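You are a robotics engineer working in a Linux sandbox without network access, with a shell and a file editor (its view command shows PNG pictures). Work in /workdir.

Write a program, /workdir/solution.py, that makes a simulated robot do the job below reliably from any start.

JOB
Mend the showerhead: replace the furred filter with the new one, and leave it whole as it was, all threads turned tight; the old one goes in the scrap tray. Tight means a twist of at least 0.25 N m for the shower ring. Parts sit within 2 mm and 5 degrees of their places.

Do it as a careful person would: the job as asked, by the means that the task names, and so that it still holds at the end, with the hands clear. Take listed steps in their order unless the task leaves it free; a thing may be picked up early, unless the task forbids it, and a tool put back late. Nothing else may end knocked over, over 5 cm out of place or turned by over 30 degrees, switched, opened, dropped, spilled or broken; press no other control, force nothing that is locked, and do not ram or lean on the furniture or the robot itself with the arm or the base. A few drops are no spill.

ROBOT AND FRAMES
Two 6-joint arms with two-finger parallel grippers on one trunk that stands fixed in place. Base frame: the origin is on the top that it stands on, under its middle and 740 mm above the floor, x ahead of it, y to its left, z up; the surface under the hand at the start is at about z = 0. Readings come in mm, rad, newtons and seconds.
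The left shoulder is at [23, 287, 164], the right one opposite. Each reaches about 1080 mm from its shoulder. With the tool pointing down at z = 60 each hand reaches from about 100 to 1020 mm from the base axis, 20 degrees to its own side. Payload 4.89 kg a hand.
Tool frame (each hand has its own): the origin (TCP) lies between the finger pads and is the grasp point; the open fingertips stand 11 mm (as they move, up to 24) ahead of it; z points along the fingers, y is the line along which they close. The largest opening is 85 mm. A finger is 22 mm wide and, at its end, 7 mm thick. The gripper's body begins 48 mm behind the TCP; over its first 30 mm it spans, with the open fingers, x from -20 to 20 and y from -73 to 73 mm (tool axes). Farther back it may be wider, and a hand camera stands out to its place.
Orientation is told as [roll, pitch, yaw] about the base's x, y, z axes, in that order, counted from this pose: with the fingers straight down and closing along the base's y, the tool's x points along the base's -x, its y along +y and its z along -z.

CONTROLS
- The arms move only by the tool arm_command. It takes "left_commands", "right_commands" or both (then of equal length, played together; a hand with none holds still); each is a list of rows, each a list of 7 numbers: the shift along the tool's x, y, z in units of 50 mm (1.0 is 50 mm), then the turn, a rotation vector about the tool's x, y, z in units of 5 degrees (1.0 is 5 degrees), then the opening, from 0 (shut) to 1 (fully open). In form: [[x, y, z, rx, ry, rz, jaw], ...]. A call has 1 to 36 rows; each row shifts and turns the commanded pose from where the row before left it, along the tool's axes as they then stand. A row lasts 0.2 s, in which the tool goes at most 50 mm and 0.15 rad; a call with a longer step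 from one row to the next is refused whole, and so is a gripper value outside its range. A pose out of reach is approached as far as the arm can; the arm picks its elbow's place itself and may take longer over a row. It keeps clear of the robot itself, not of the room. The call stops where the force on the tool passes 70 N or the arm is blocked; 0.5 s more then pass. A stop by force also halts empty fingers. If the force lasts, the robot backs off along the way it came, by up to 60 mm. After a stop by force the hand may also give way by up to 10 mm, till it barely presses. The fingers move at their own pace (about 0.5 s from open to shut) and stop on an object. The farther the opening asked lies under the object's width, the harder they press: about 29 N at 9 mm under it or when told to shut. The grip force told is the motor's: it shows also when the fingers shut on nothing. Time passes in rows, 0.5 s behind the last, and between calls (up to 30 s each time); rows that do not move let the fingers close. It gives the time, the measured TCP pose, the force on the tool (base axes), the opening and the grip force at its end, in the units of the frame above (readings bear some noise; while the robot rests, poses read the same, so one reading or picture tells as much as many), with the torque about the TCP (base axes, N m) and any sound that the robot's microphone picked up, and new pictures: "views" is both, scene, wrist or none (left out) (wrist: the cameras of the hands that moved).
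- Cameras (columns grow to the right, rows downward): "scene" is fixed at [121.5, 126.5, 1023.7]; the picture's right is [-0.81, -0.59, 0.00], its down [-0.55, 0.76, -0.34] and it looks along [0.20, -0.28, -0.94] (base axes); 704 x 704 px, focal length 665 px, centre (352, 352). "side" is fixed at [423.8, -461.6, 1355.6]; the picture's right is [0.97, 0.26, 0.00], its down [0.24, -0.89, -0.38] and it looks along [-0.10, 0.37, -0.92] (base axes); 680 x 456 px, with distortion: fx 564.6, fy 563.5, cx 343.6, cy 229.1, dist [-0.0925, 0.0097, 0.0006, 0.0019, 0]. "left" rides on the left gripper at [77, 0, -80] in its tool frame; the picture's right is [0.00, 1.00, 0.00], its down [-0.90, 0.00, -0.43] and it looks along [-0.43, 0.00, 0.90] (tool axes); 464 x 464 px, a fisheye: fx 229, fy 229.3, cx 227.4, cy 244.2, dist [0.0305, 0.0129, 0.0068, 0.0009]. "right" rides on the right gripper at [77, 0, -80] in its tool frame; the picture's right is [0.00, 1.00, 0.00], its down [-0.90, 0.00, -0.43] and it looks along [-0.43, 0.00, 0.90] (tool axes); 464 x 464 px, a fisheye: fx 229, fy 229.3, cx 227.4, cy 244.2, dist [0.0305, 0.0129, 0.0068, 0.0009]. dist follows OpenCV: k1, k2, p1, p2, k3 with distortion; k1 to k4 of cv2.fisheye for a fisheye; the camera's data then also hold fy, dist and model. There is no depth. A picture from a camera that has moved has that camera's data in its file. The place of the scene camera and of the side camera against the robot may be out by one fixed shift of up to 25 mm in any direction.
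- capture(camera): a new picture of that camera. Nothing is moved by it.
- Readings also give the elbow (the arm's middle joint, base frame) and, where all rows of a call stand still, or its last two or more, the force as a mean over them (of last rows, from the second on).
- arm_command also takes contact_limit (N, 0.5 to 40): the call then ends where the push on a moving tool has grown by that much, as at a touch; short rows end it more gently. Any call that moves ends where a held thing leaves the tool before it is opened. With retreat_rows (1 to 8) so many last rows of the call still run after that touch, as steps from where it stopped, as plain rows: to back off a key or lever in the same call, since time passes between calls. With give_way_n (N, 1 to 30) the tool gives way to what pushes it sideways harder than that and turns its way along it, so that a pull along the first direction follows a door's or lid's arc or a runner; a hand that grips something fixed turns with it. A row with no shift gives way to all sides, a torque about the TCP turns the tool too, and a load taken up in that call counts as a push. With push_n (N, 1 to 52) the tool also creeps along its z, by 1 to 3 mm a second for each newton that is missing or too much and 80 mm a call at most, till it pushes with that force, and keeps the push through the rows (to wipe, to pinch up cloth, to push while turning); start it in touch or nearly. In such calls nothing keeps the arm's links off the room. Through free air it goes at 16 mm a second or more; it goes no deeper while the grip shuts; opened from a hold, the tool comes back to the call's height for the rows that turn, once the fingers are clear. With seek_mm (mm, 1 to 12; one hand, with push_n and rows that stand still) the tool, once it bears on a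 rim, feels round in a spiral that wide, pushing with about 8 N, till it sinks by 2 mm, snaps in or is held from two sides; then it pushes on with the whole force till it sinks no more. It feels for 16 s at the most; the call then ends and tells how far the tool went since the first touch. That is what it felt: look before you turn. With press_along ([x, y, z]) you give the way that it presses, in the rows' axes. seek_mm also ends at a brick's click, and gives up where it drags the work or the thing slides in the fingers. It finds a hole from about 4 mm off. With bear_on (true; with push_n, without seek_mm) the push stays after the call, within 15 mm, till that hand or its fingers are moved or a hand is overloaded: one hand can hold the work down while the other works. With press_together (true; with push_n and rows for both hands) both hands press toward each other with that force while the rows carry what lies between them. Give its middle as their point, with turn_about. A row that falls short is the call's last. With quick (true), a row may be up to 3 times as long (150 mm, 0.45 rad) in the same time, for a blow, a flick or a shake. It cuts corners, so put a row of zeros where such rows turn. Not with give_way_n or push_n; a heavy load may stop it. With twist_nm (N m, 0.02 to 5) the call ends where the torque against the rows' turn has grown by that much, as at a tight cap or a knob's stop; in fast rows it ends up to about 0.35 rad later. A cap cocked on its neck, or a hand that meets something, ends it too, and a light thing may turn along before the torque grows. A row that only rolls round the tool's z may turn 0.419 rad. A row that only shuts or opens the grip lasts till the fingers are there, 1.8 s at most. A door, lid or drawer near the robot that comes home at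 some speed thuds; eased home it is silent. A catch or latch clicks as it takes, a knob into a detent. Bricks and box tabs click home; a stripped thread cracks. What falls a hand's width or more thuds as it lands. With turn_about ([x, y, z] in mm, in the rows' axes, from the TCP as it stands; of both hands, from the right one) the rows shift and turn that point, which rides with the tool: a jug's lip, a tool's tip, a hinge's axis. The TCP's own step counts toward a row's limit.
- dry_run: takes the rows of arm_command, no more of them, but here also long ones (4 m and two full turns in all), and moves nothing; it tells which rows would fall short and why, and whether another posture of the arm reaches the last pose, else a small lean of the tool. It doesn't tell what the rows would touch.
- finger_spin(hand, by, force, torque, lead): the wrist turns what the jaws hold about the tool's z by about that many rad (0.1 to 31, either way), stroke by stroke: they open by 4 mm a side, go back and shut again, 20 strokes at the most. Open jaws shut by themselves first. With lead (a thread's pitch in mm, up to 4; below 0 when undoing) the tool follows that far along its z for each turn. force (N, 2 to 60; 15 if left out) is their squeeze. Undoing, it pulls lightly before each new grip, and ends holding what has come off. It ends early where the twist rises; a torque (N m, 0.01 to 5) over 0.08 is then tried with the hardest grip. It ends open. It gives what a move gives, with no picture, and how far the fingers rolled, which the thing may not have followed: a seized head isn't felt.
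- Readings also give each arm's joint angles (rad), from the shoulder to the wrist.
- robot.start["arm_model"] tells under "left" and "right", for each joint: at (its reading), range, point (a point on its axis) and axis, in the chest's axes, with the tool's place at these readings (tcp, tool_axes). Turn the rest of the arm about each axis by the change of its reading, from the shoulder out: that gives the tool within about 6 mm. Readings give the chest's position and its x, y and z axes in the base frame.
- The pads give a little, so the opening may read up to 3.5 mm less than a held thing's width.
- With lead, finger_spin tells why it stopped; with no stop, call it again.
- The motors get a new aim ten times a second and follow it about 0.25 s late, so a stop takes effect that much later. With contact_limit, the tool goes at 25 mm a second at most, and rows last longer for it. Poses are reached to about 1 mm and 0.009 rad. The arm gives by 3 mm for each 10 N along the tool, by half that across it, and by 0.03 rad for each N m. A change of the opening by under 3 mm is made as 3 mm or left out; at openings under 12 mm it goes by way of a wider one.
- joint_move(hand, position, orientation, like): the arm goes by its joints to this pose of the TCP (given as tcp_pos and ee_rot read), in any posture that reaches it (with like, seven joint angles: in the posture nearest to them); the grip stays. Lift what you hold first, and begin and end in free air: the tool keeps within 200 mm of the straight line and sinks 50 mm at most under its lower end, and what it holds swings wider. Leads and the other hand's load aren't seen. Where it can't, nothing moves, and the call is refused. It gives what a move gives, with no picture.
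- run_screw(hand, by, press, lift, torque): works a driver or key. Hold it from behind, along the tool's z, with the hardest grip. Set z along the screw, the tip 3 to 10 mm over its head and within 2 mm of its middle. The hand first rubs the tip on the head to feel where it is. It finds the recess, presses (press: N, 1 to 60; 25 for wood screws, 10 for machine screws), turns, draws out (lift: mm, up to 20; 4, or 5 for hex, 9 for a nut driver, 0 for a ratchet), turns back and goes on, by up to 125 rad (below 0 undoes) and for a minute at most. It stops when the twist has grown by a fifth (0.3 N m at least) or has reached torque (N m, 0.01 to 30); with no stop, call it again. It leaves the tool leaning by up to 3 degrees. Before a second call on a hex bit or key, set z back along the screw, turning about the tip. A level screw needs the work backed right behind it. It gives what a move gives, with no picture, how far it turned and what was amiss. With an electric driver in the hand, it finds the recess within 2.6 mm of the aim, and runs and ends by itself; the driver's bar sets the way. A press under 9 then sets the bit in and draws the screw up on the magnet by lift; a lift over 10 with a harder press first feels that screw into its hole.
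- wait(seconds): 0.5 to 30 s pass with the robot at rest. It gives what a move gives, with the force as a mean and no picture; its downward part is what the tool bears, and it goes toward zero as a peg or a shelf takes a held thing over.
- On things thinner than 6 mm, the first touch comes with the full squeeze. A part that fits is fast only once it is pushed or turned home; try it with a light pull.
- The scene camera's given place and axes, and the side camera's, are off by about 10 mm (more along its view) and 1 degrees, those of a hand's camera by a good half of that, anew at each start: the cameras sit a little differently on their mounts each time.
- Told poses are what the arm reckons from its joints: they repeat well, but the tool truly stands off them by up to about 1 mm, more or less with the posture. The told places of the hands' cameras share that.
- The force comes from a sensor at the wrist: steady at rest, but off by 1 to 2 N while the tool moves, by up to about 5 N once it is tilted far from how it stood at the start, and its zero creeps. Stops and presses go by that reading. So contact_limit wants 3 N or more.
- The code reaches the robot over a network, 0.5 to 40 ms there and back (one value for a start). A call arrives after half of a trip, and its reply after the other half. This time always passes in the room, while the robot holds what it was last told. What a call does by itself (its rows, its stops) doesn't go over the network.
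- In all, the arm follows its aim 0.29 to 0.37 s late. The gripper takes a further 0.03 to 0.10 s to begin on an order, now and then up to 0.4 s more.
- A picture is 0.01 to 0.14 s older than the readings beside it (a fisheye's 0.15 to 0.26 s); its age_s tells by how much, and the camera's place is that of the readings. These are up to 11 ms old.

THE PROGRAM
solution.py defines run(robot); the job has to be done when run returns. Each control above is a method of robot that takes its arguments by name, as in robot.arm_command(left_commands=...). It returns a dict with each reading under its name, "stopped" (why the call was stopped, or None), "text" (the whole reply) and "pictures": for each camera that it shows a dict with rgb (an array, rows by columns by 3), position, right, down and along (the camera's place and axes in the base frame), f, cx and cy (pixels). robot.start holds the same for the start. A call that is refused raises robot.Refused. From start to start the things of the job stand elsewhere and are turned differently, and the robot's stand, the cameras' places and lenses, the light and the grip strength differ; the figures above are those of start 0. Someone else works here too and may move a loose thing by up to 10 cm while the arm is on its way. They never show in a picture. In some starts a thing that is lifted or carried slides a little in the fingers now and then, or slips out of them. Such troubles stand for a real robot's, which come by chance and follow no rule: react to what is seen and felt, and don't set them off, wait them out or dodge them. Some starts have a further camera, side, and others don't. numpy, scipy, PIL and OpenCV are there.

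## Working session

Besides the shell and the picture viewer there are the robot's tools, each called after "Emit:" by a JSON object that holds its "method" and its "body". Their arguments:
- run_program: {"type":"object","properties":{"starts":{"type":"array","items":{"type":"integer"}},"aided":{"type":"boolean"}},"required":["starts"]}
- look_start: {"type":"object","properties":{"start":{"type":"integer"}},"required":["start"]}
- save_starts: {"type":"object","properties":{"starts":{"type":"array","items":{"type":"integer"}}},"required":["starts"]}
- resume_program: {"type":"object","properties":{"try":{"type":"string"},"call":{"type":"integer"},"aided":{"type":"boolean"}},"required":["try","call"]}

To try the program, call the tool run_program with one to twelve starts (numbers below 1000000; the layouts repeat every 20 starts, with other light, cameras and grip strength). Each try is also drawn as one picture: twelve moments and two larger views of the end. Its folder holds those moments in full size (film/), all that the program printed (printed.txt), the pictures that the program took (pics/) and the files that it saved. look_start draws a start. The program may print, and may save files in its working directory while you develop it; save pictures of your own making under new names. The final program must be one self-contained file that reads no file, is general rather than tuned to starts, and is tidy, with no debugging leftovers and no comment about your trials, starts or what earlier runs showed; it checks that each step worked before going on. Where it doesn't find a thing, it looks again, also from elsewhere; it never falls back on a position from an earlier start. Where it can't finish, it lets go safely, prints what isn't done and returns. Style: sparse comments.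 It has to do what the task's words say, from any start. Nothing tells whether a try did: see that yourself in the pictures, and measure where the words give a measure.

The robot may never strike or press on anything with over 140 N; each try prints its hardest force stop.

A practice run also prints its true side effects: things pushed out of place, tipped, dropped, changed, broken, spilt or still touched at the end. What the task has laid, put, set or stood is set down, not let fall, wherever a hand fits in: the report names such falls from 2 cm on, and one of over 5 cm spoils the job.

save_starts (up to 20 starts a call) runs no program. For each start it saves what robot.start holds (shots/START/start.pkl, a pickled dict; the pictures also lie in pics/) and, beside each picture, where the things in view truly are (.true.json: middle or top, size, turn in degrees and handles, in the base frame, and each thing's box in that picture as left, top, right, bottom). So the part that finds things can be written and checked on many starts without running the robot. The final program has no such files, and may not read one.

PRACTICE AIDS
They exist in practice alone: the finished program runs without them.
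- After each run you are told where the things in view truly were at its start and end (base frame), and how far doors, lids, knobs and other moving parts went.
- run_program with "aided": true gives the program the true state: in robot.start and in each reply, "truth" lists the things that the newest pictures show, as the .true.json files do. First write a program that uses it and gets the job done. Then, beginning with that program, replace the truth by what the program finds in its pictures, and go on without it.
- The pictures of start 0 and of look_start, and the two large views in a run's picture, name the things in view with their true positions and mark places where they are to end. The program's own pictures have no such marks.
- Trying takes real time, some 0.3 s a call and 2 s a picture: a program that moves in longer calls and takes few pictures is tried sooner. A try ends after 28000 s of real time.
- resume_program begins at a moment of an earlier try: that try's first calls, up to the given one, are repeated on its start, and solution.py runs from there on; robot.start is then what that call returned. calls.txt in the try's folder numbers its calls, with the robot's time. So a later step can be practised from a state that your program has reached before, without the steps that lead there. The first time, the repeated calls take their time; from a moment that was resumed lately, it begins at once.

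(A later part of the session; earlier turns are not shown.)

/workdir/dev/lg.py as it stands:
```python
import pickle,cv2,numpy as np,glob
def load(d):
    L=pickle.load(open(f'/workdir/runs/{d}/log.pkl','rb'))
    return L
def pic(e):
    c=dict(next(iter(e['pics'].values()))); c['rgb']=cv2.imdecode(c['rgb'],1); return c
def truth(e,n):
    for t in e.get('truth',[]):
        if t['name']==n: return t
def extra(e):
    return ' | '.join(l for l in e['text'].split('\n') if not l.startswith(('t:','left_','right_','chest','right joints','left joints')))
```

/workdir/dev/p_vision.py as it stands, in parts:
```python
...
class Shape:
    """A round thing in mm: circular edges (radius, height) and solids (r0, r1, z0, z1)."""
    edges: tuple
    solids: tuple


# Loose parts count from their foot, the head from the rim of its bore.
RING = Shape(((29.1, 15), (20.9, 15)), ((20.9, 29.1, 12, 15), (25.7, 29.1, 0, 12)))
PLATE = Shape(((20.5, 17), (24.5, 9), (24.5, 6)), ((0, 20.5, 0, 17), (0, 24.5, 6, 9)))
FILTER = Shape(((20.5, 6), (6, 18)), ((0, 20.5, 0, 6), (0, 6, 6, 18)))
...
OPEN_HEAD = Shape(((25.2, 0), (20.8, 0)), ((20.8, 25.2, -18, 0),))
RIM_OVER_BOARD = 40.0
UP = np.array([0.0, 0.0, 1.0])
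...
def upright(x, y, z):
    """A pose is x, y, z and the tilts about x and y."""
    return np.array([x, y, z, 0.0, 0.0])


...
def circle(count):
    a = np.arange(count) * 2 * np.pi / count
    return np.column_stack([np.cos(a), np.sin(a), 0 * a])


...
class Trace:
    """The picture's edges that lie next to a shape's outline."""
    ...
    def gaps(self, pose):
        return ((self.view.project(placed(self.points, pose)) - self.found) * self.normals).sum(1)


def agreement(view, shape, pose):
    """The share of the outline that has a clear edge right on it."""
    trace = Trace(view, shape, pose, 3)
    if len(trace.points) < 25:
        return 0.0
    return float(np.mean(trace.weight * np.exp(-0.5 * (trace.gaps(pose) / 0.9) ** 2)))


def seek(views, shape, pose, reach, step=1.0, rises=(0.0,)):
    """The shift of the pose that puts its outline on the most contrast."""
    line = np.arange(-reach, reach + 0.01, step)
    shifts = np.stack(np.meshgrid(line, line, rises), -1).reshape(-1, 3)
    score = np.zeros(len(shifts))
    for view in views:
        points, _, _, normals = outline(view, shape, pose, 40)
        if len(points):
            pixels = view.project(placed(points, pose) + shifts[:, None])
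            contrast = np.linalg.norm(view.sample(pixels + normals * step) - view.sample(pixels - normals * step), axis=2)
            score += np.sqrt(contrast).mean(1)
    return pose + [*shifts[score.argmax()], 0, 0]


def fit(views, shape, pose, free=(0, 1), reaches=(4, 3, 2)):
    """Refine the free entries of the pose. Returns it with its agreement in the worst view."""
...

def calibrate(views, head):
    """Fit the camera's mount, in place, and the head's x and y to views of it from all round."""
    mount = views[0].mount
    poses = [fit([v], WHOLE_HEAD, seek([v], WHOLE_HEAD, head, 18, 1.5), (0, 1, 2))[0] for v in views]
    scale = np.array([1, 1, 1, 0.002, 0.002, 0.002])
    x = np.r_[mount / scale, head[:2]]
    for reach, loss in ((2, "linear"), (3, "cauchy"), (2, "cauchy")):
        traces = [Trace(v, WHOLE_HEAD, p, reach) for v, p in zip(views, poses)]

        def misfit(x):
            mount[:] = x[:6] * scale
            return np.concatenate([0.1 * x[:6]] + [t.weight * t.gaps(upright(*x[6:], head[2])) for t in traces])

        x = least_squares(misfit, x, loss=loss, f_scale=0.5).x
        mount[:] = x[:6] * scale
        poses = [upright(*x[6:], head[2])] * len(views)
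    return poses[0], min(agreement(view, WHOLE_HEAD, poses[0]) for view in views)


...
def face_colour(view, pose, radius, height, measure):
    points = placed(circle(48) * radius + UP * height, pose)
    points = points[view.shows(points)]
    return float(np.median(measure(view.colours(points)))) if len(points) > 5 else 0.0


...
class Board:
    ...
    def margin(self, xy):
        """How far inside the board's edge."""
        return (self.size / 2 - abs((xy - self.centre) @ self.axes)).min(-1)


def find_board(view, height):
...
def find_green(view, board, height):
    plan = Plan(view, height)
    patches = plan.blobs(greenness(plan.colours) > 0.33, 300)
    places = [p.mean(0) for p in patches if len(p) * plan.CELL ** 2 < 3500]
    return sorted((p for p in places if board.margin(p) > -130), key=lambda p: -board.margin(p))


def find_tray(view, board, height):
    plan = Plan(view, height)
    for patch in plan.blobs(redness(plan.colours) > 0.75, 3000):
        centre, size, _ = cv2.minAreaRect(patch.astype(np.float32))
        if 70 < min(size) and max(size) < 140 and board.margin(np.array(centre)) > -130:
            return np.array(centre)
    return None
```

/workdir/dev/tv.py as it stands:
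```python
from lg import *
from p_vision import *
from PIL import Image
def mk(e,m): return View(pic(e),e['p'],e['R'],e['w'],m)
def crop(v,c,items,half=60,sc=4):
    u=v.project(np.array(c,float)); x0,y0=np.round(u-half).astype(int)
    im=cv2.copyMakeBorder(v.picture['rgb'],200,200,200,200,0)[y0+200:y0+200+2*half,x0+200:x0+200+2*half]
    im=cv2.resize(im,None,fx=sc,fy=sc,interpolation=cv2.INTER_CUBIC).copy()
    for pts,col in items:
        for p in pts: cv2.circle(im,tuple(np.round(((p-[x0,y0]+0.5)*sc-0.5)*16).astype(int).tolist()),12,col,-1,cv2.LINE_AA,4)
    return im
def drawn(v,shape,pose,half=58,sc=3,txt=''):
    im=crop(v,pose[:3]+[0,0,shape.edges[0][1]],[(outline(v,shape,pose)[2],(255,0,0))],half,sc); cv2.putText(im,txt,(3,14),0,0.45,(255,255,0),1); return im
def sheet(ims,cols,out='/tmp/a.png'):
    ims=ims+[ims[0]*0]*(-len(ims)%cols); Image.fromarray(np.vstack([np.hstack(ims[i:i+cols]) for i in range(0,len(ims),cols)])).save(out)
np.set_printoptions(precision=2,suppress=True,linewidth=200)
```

View /tmp/a.png

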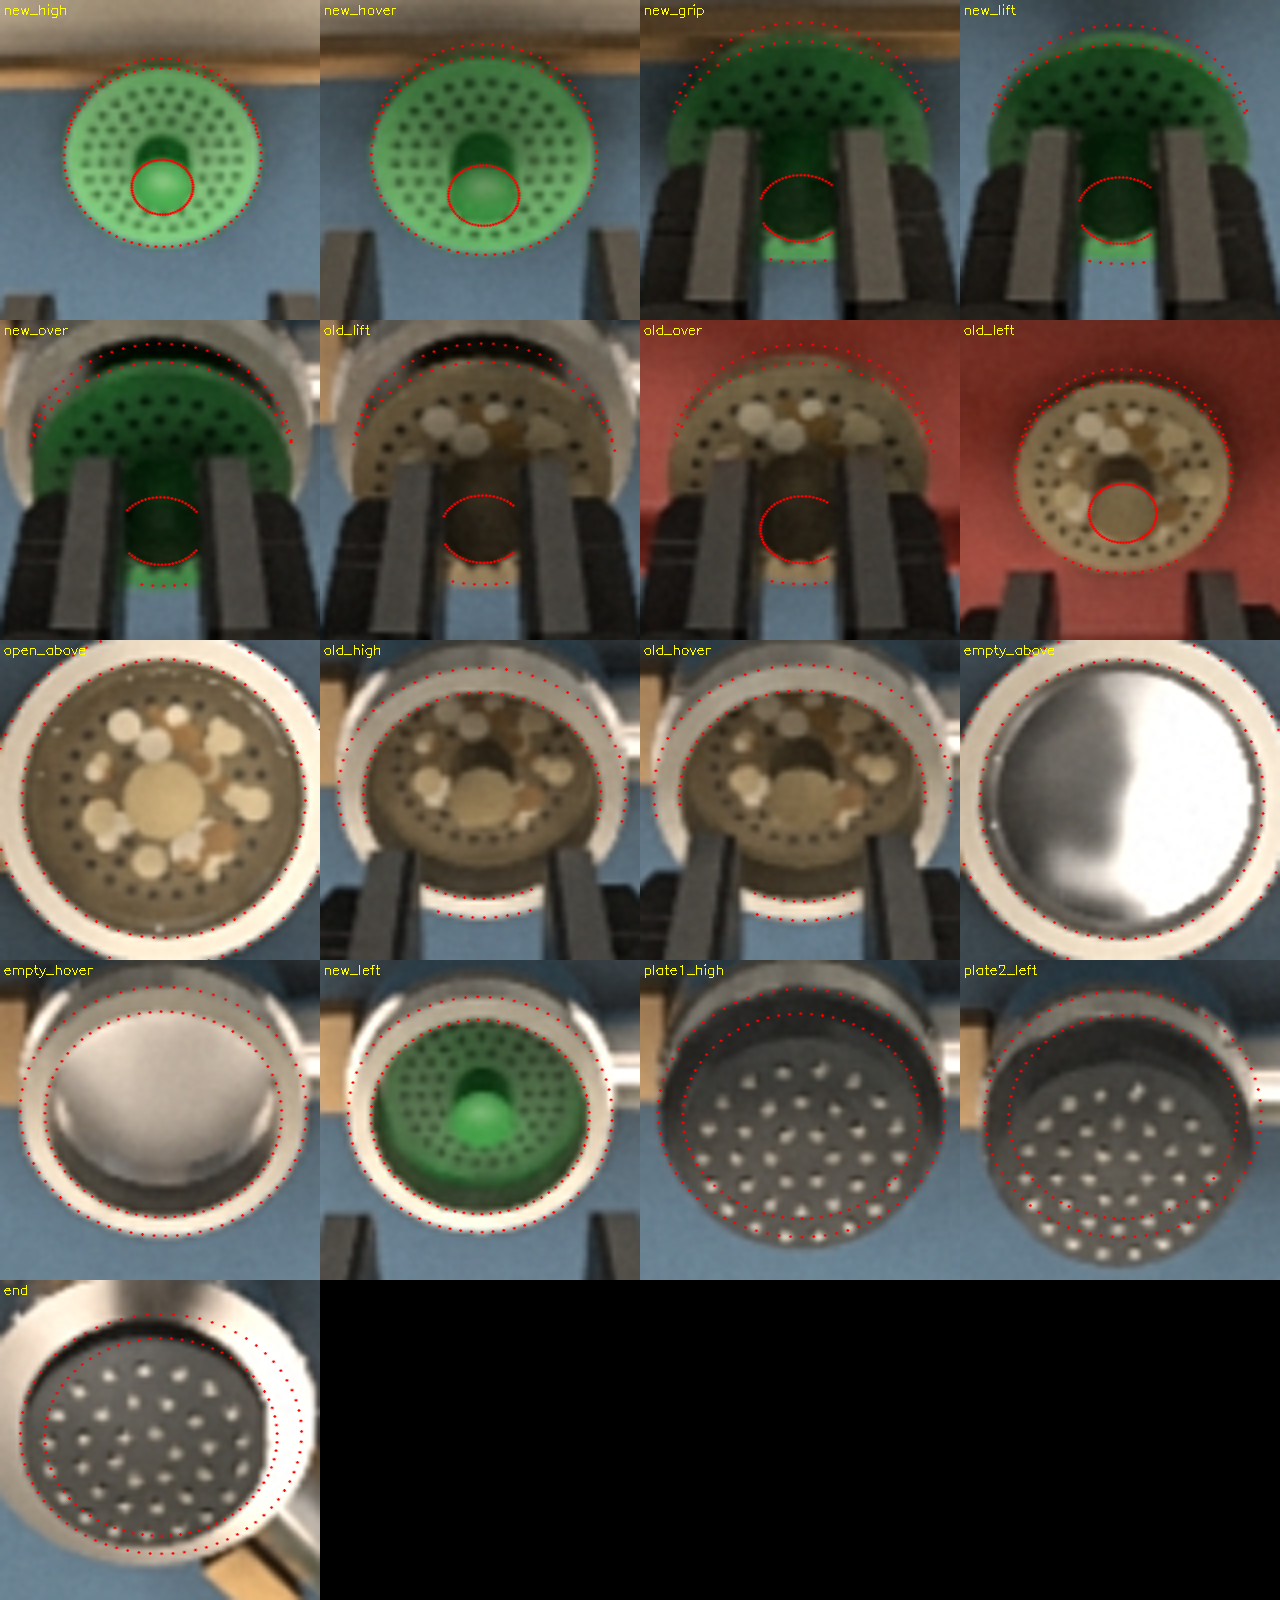

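```bash
cd /workdir/dev && cat > t9.py <<'E'
from tv import *
cal=pickle.load(open('cal.pkl','rb'))
S=[0,2,3,5,6,7,8,9,10]
Ls={s:load(f'006_start{s}') for s in S}
V={s:[mk([e for e in Ls[s] if e['tag']==t][-1],cal[s]) for t in ('new_high','new_hover','new_down')] for s in S}
P={s:upright(*truth([e for e in Ls[s] if e['tag']=='new_hover'][-1],'filter')['centre'][:2],12) for s in S}
def ev(sh):
    o=[]
    for s in S:
        f,q=fit(V[s],sh,P[s]); o.append([*(f-P[s])[:2]]+[agreement(v,sh,f) for v in V[s]])
    return np.mean(o,0)
for h in (2,3,4,5,6):
  for r in (20,20.5):
    print(h,r,ev(Shape(((r,h),(6,18)),((0,r,0,h),(0,6,h,18)))),ev(Shape(((r,h),(r,0),(6,18)),((0,r,0,h),(0,6,h,18)))))
for hk in (16,17,18):
  for rk in (5.5,6):
    print('k',hk,rk,ev(Shape(((20.5,3),(rk,hk)),((0,20.5,0,3),(0,rk,3,hk)))))
E
python3 t9.py
```

```text
2 20 [-0.35 -0.02  0.6   0.65  0.69] [0.04 0.03 0.6  0.61 0.62]
2 20.5 [-0.12 -0.04  0.59  0.61  0.64] [ 1.   -0.01  0.67  0.65  0.55]
3 20 [-0.22  0.01  0.63  0.63  0.6 ] [0.34 0.04 0.66 0.59 0.56]
3 20.5 [ 0.2  -0.05  0.68  0.68  0.6 ] [ 1.16 -0.02  0.74  0.65  0.6 ]
4 20 [-0.03  0.    0.73  0.68  0.58] [ 0.17 -0.    0.7   0.65  0.61]
4 20.5 [ 0.49 -0.04  0.81  0.74  0.6 ] [ 0.7  -0.04  0.75  0.69  0.64]
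5 20 [-0.27 -0.05  0.79  0.78  0.68] [-0.11 -0.04  0.73  0.73  0.67]
5 20.5 [-0.01 -0.04  0.84  0.82  0.7 ] [ 0.16 -0.04  0.76  0.75  0.64]
6 20 [-0.51 -0.07  0.81  0.86  0.75] [-0.38 -0.06  0.75  0.8   0.69]
6 20.5 [-0.43 -0.04  0.83  0.86  0.73] [-0.31 -0.03  0.75  0.77  0.64]
k 16 5.5 [ 1.17 -0.05  0.78  0.79  0.68]
k 16 6 [ 1.04 -0.04  0.85  0.83  0.74]
k 17 5.5 [ 1.05 -0.04  0.77  0.73  0.6 ]
k 17 6 [ 0.8  -0.01  0.81  0.74  0.62]
k 18 5.5 [ 0.54 -0.06  0.68  0.66  0.59]
k 18 6 [ 0.2  -0.05  0.68  0.68  0.6 ]
```

```bash
cd /workdir/dev && cat >> t9.py <<'E'
print()
for h in (3,3.5,4,4.5,5,6):
  for hk in (15,16,17):
    print(h,hk,ev(Shape(((20.5,h),(6,hk)),((0,20.5,0,h),(0,6,h,hk)))),ev(Shape(((20.5,h),(20.5,0),(6,hk)),((0,20.5,0,h),(0,6,h,hk)))))
E
sed -i 's/^for h in (2,3,4,5,6):/for h in ():/; s/^for hk in (16,17,18):/for hk in ():/' t9.py; python3 t9.py
python3 - <<'E'
import sys; sys.path.insert(0,'/workdir/dev')
from tv import *
cal=pickle.load(open('/workdir/dev/cal.pkl','rb'))
ims=[]
for s in (2,7,10):
  L=load(f'006_start{s}')
  for t in ('cal','new_hover','new_down','new_lift'):
    e=[e for e in L if e['tag']==t][3 if t=='cal' else -1]; v=mk(e,cal[s]); f=truth(e,'filter')
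    ims.append(crop(v,f['centre'],[],40,4))
sheet(ims,4)
E
```

```text
3 15 [ 1.3  -0.06  0.85  0.88  0.78] [ 1.33 -0.04  0.84  0.84  0.78]
3 16 [ 1.04 -0.04  0.85  0.83  0.74] [ 1.11 -0.03  0.82  0.79  0.75]
3 17 [ 0.8  -0.01  0.81  0.74  0.62] [ 1.1  -0.02  0.78  0.71  0.65]
3.5 15 [ 1.15 -0.06  0.85  0.89  0.77] [ 1.18 -0.05  0.83  0.84  0.79]
3.5 16 [ 0.89 -0.05  0.86  0.87  0.78] [ 0.95 -0.05  0.82  0.81  0.79]
3.5 17 [ 0.75 -0.03  0.84  0.79  0.67] [ 0.9  -0.03  0.79  0.74  0.7 ]
4 15 [ 0.99 -0.06  0.85  0.88  0.74] [ 1.05 -0.05  0.81  0.82  0.76]
4 16 [ 0.73 -0.06  0.87  0.89  0.81] [ 0.79 -0.06  0.81  0.83  0.81]
4 17 [ 0.55 -0.05  0.85  0.83  0.72] [ 0.67 -0.04  0.79  0.77  0.72]
4.5 15 [ 0.79 -0.06  0.83  0.85  0.69] [ 0.92 -0.05  0.79  0.8   0.72]
4.5 16 [ 0.56 -0.06  0.86  0.9   0.8 ] [ 0.64 -0.06  0.79  0.83  0.79]
4.5 17 [ 0.34 -0.06  0.86  0.87  0.77] [ 0.45 -0.05  0.78  0.8   0.74]
5 15 [ 0.58 -0.05  0.81  0.8   0.62] [ 0.89 -0.06  0.75  0.76  0.65]
5 16 [ 0.4  -0.06  0.85  0.88  0.77] [ 0.51 -0.06  0.77  0.81  0.74]
5 17 [ 0.15 -0.06  0.86  0.89  0.79] [ 0.25 -0.06  0.78  0.82  0.73]
6 15 [ 0.06 -0.05  0.73  0.69  0.49] [ 1.01 -0.07  0.67  0.64  0.56]
6 16 [ 0.17 -0.06  0.8   0.8   0.63] [ 0.41 -0.07  0.72  0.73  0.63]
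6 17 [-0.15 -0.07  0.83  0.87  0.75] [-0.03 -0.06  0.75  0.79  0.66]
```

View /tmp/a.png

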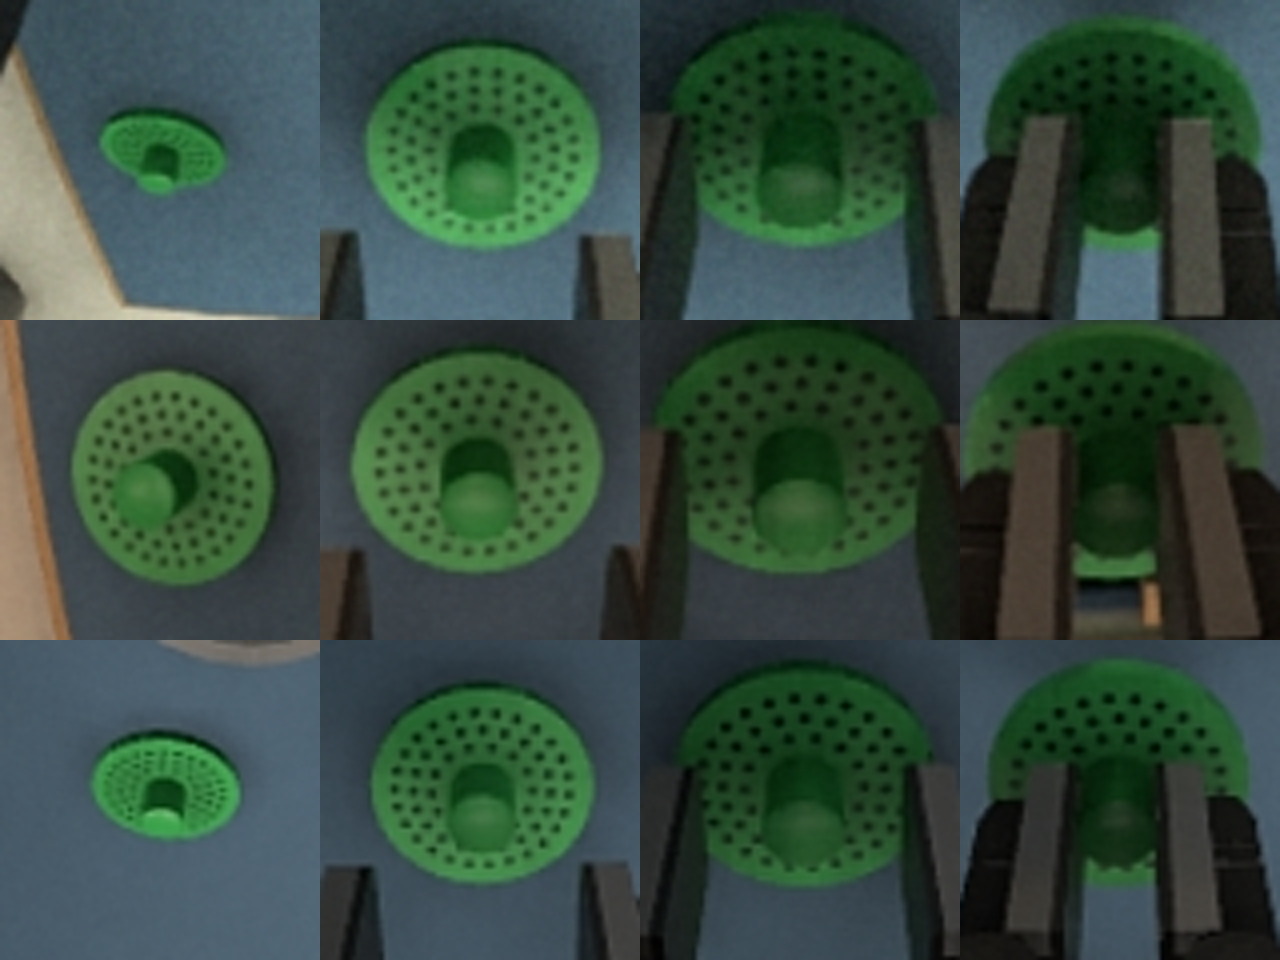

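```bash
cd /workdir/dev && sed -i 's/^FILTER = Shape.*/FILTER = Shape(((20.5, 5), (20.5, 1), (6, 17)), ((0, 20.5, 1, 5), (0, 6, 5, 17)))/' p_vision.py && python3 - <<'E'
import re
s=open('p_vision.py').read()
s=s.replace('''def calibrate(views, head):''','''def fit_leaning(views, shape, pose):
    """Like fit, for a thing that may lean any way on or beside something."""
    radius = max(r for r, _ in shape.edges)
    fits = []
    for lean in np.vstack([np.zeros(3), circle(6) * 0.35, circle(10) * 0.75]):
        guess = pose + [0, 0, radius * np.sin(np.linalg.norm(lean)), *lean[:2]]
        guess = seek(views, shape, guess, 16, 2.0, (-12, -6, 0, 6, 14, 24))
        fits.append(fit(views, shape, guess, range(5), (5, 4, 3, 2)))
    return max(fits, key=lambda found: found[1])


def calibrate(views, head):''')
open('p_vision.py','w').write(s)
E
cat > t10.py <<'E'
from tv import *
import time
cal=pickle.load(open('cal.pkl','rb'))
L=load('006_start12'); V=[mk(e,cal[12]) for e in L if e['tag']=='tilted']
print(truth([e for e in L if e['tag']=='tilted'][0],'filter'))
b=find_board(mk(L[1],cal[12]),12); g=find_green(mk(L[1],cal[12]),b,17)[0]; print(g,b.margin(g))
ims=[]
for v in V:
    print('level',[fit([v],FILTER,seek([v],FILTER,upright(*g,z),15)) for z in (12,0)])
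for pair in ((0,1),(1,2),(0,2)):
    t=time.time(); p,q=fit_leaning([V[i] for i in pair],FILTER,upright(*g,12)); print(pair,p,np.degrees(p[3:]),q,time.time()-t, face_colour(V[pair[0]],p,12,5,greenness))
    ims+= [drawn(v,FILTER,p,40,4) for v in V]
sheet(ims,3)
S=[0,2,3,4,5,6,7,8,9,10]
for s in S:
    L=load(f'006_start{s}'); last=lambda t:[e for e in L if e['tag']==t][-1]
    b=find_board(mk(L[1],cal[s]),12)
    e=[e for e in L if e['tag']=='cal'][2]; v=mk(e,cal[s]); c=truth(e,'shower ring')['centre']; h=upright(c[0],c[1],52)
    grey=face_colour(v,h,12,11,blueness)
    o=[grey,b.blue]
    for t in ('old_high','empty_hover','new_left'):
        e=last(t); tt=truth(e,'showerhead'); v=mk(e,cal[s]); o.append(face_colour(v,upright(tt['centre'][0],tt['centre'][1]-76,34),3,17,blueness)-grey)
    e=last('old_left'); v=mk(e,cal[s]); f=truth(e,'furred filter'); p,q=fit([v],FILTER,upright(*f['centre'][:2],16)); o+= [q,face_colour(v,p,3,17,blueness)-grey]
    e=last('old_over'); v=mk(e,cal[s]); tr=find_tray(v,b,28); 
    print(s,np.array(o),'tray',None if tr is None else tr-truth(e,'scrap tray')['centre'][:2],end=' ')
    for t,n in (('new_grip','filter'),('new_lift','filter'),('old_lift','furred filter'),('old_over','furred filter')):
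        e=last(t); v=mk(e,cal[s]); f=truth(e,n); p0=upright(*f['centre'][:2],f['foot_top_z'][0]); p,q=fit([v],FILTER,p0); print((p-p0)[:2],round(q,2),end=' ')
    print()
E
python3 t10.py
```

```text
{'name': 'filter', 'centre': [85.0, -137.0, 19.0], 'size': [41.0, 41.0, 18.0], 'yaw': -96.0, 'tilt': 40, 'foot_top_z': [-3.0, 40.0]}
[  92.55 -135.91] 13.105264248844833
level [(array([  90.41, -134.18,   12.  ,    0.  ,    0.  ]), 0.5599508820065432), (array([  91.94, -135.54,    0.  ,    0.  ,    0.  ]), 0.6339518607910452)]
level [(array([  90.95, -137.06,   12.  ,    0.  ,    0.  ]), 0.6077382435816098), (array([  92.21, -136.75,    0.  ,    0.  ,    0.  ]), 0.7149333977665582)]
level [(array([  90.68, -136.96,   12.  ,    0.  ,    0.  ]), 0.5816294999020857), (array([  91.41, -135.7 ,    0.  ,    0.  ,    0.  ]), 0.671933751918713)]
(0, 1) [  92.   -136.67    5.27    0.     -0.69] [  0.18 -39.3 ] 0.774280260710701 1.3393948078155518 0.734285831451416
(1, 2) [  90.88 -136.52   10.9    -0.     -0.71] [ -0.13 -40.49] 0.739434636598798 1.3640666007995605 0.7258456945419312
(0, 2) [  91.16 -135.92    8.26   -0.     -0.7 ] [ -0.22 -39.97] 0.8352657304485908 1.3395586013793945 0.7345523834228516
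0 [ 0.03  0.42 -0.39 -0.08  0.14  0.73 -0.4 ] tray None [ 0.   -0.05] 0.81 [0.45 0.08] 0.83 [-0.06  0.03] 0.65 [0.02 0.05] 0.73 
2 [-0.03  0.38 -0.39 -0.06  0.18  0.75 -0.39] tray None [ 0.63 -0.46] 0.82 [ 0.45 -0.28] 0.74 [0.41 0.11] 0.59 [-0.19  0.3 ] 0.72 
3 [-0.14  0.3  -0.38 -0.03  0.14  0.75 -0.39] tray [-3.93  0.26] [0.75 0.03] 0.74 [0.78 0.37] 0.72 [0.85 0.35] 0.6 [0.45 0.83] 0.7 
4 [-0.02  0.41 -0.4  -0.05  0.22  0.76 -0.4 ] tray [-3.88 10.32] [ 0.39 -0.44] 0.78 [0.15 0.28] 0.68 [-0.28 -0.39] 0.63 [ 0.45 -0.48] 0.78 
5 [-0.08  0.36 -0.39 -0.02  0.12  0.79 -0.41] tray [-4.46  0.04] [0.01 0.  ] 0.67 [ 0.13 -0.39] 0.66 [-0.84  0.55] 0.63 [-0.51  0.22] 0.67 
6 [-0.07  0.34 -0.39 -0.05  0.13  0.75 -0.39] tray [-2.77 -0.18] [ 0.08 -0.36] 0.84 [-0.66 -0.4 ] 0.69 [-0.66  0.04] 0.64 [ 0.72 -0.83] 0.78 
7 [-0.2   0.21 -0.4  -0.05  0.13  0.71 -0.4 ] tray [-3.23 -0.36] [ 0.07 -0.87] 0.82 [ 0.23 -0.86] 0.83 [0.2 0. ] 0.6 [ 0.24 -0.53] 0.73 
8 [ 0.08  0.49 -0.4  -0.07  0.16  0.75 -0.39] tray [-3.45 -0.27] [-0.18 -0.58] 0.89 [-0.39  0.07] 0.85 [-0.77 -0.82] 0.65 [0.2  0.09] 0.78 
9 [ 0.01  0.44 -0.4  -0.03  0.16  0.78 -0.4 ] tray [-5.35 -0.12] [ 0.57 -0.49] 0.84 [-0.15 -0.69] 0.7 [-1.13 -0.33] 0.56 [-0.21 -0.54] 0.64 
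10 [-0.06  0.35 -0.38 -0.07  0.15  0.76 -0.38] tray [-3.26  0.39] [ 0.61 -0.27] 0.88 [-0.01 -0.29] 0.77 [-0.29  0.82] 0.61 [0.17 0.44] 0.71 
```

View /tmp/a.png

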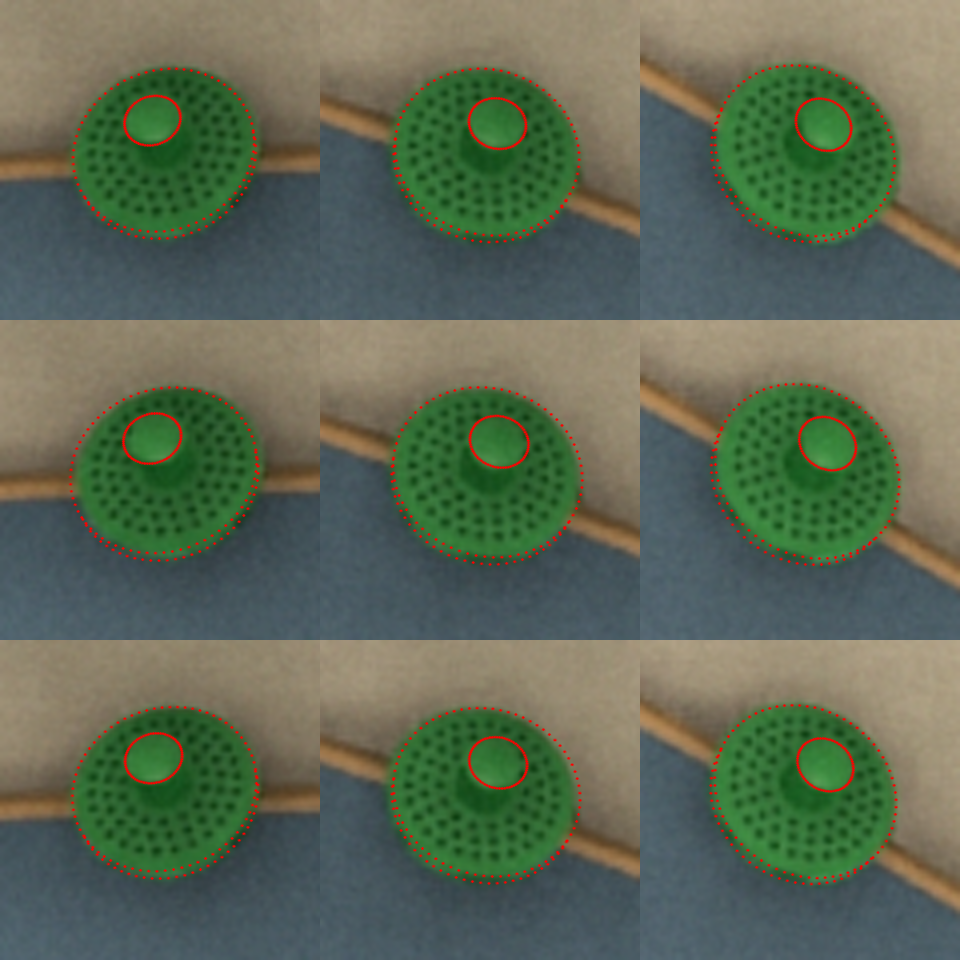

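```bash
cd /workdir/dev && python3 - <<'E'
s=open('p_vision.py').read()
s=s.replace('''    """A round thing in mm: circular edges (radius, height) and solids (r0, r1, z0, z1)."""
    edges: tuple
    solids: tuple
''','''    """A round thing in mm: its clear and its faint edges (radius, height), and solids (r0, r1, z0, z1)."""
    clear: tuple
    faint: tuple
    solids: tuple

    @property
    def edges(self):
        return self.clear + self.faint

    @property
    def radius(self):
        return max(radius for radius, _ in self.edges)
''')
a=s.index('RING = Shape'); b=s.index('RIM_OVER_BOARD')
s=s[:a]+'''RING = Shape(((29.1, 15), (20.9, 15)), (), ((20.9, 29.1, 12, 15), (25.7, 29.1, 0, 12)))
PLATE = Shape(((20.5, 17),), ((24.5, 9), (24.5, 6)), ((0, 20.5, 0, 17), (0, 24.5, 6, 9)))
FILTER = Shape(((20.5, 5), (6, 17)), ((20.5, 1),), ((0, 20.5, 1, 5), (0, 6, 5, 17)))
WHOLE_HEAD = Shape(((29.1, 6), (20.5, 11)), (), ((0, 29.1, -9, 6), (0, 20.5, 6, 11)))
OPEN_HEAD = Shape(((25.2, 0), (20.8, 0)), (), ((20.8, 25.2, -18, 0),))
'''+s[b:]
a=s.index('def agreement'); b=s.index('def seek')
s=s[:a]+'''def agreement(view, shape, pose):
    """The share of each clear edge that the picture bears out; the least of them."""
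    trace = Trace(view, shape, pose, 3)
    if len(trace.points) < 25:
        return 0.0
    match = trace.weight * np.exp(-0.5 * (trace.gaps(pose) / 0.9) ** 2)
    return min(match[trace.number == k].sum() / max((trace.number == k).sum(), 12) for k in range(len(shape.clear)))


'''+s[b:]
s=s.replace('''    radius = max(r for r, _ in shape.edges)
    fits = []''','''    fits = []''').replace("[0, 0, radius * np.sin","[0, 0, shape.radius * np.sin")
open('p_vision.py','w').write(s)
E
cat > t11.py <<'E'
from tv import *
cal=pickle.load(open('cal.pkl','rb'))
rng=np.random.default_rng(0)
def tp(e,n):
    t=truth(e,n); return upright(*t['centre'][:2],t['foot_top_z'][0])
cases=[('plate1_high','spray plate'),('plate2_high','spray plate'),('plate2_lift','spray plate'),('plate2_over','spray plate'),
('ring2_high','shower ring'),('ring1_left','shower ring'),('ring2_lift','shower ring'),('ring2_over','shower ring'),('end','shower ring'),
('new_high','filter'),('new_grip','filter'),('new_lift','filter'),('new_over','filter'),('old_lift','furred filter'),('old_over','furred filter'),('old_left','furred filter'),('old_high','H'),('empty_above','H'),('new_left','H'),('end','H'),('cal','H'),('plate2_left','H')]
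S=[0,2,3,4,5,6,7,8,9,10]
Ls={s:load(f'006_start{s}') for s in S}
print('R P F O W')
for tag,n in cases:
    out=[]
    for s in S:
        e=[e for e in Ls[s] if e['tag']==tag][-1]; v=mk(e,cal[s])
        if n=='H': t=truth(e,'showerhead'); p=upright(t['centre'][0],t['centre'][1]-76,52)
        else: p=tp(e,n)
        g=p+[*rng.uniform(-3,3,2),0,0,0]
        out.append([fit([v],s2,seek([v],s2,g,6))[1] for s2 in (RING,PLATE,FILTER,OPEN_HEAD,WHOLE_HEAD)])
    out=np.array(out); print(f'{tag:12s}',out.min(0),out.max(0))
E
python3 t11.py; python3 t10.py | head -8
```

```text
R P F O W
plate1_high  [0.2  0.58 0.39 0.41 0.33] [0.39 0.8  0.52 0.53 0.46]
plate2_high  [0.21 0.55 0.48 0.42 0.14] [0.34 0.73 0.61 0.59 0.43]
plate2_lift  [0.28 0.73 0.34 0.32 0.25] [0.42 0.88 0.52 0.51 0.51]
plate2_over  [0.21 0.44 0.34 0.34 0.28] [0.46 0.82 0.5  0.57 0.49]
ring2_high   [0.91 0.93 0.25 0.34 0.33] [0.97 0.97 0.42 0.42 0.4 ]
ring1_left   [0.76 0.8  0.2  0.31 0.29] [0.95 0.97 0.41 0.43 0.37]
ring2_lift   [0.6  0.81 0.15 0.35 0.33] [0.79 0.95 0.31 0.41 0.46]
ring2_over   [0.64 0.68 0.32 0.31 0.31] [0.79 0.83 0.43 0.4  0.44]
end          [0.51 0.42 0.42 0.33 0.35] [0.76 0.77 0.56 0.47 0.46]
new_high     [0.08 0.26 0.68 0.05 0.08] [0.29 0.47 0.85 0.29 0.28]
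new_grip     [0.27 0.28 0.41 0.19 0.13] [0.41 0.58 0.91 0.44 0.4 ]
new_lift     [0.25 0.37 0.5  0.08 0.13] [0.36 0.5  0.83 0.5  0.35]
new_over     [0.21 0.32 0.19 0.28 0.29] [0.49 0.51 0.72 0.67 0.44]
old_lift     [0.31 0.37 0.35 0.25 0.31] [0.5  0.6  0.51 0.45 0.44]
old_over     [0.2  0.29 0.45 0.12 0.23] [0.48 0.53 0.69 0.39 0.37]
old_left     [0.11 0.31 0.6  0.12 0.1 ] [0.36 0.52 0.76 0.33 0.32]
old_high     [0.27 0.32 0.29 0.78 0.18] [0.37 0.62 0.5  0.85 0.38]
empty_above  [0.15 0.32 0.08 0.91 0.2 ] [0.28 0.4  0.44 0.97 0.27]
new_left     [0.21 0.23 0.28 0.82 0.15] [0.35 0.64 0.63 0.89 0.46]
end          [0.18 0.42 0.43 0.4  0.71] [0.4  0.78 0.55 0.49 0.82]
cal          [0.32 0.25 0.32 0.27 0.75] [0.43 0.48 0.48 0.38 0.94]
plate2_left  [0.18 0.44 0.45 0.43 0.33] [0.39 0.55 0.53 0.53 0.4 ]
{'name': 'filter', 'centre': [85.0, -137.0, 19.0], 'size': [41.0, 41.0, 18.0], 'yaw': -96.0, 'tilt': 40, 'foot_top_z': [-3.0, 40.0]}
[  92.55 -135.91] 13.105264248844833
level [(array([  90.41, -134.18,   12.  ,    0.  ,    0.  ]), np.float64(0.5426890404916694)), (array([  91.94, -135.54,    0.  ,    0.  ,    0.  ]), np.float64(0.5887372945539183))]
level [(array([  90.95, -137.06,   12.  ,    0.  ,    0.  ]), np.float64(0.5537091667169441)), (array([  92.21, -136.75,    0.  ,    0.  ,    0.  ]), np.float64(0.5730753379887005))]
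level [(array([  90.68, -136.96,   12.  ,    0.  ,    0.  ]), np.float64(0.5097701885307764)), (array([  91.41, -135.7 ,    0.  ,    0.  ,    0.  ]), np.float64(0.6374788813514746))]
(0, 1) [  92.   -136.67    5.27    0.     -0.69] [  0.18 -39.3 ] 0.7528733072094497 1.4050707817077637 0.734285831451416
(1, 2) [  90.88 -136.52   10.9    -0.     -0.71] [ -0.13 -40.49] 0.6567973077431511 1.3915855884552002 0.7258456945419312
(0, 2) [  91.17 -135.93    8.18   -0.     -0.7 ] [ -0.23 -39.96] 0.7932125522998987 1.381249189376831 0.7348986864089966
```

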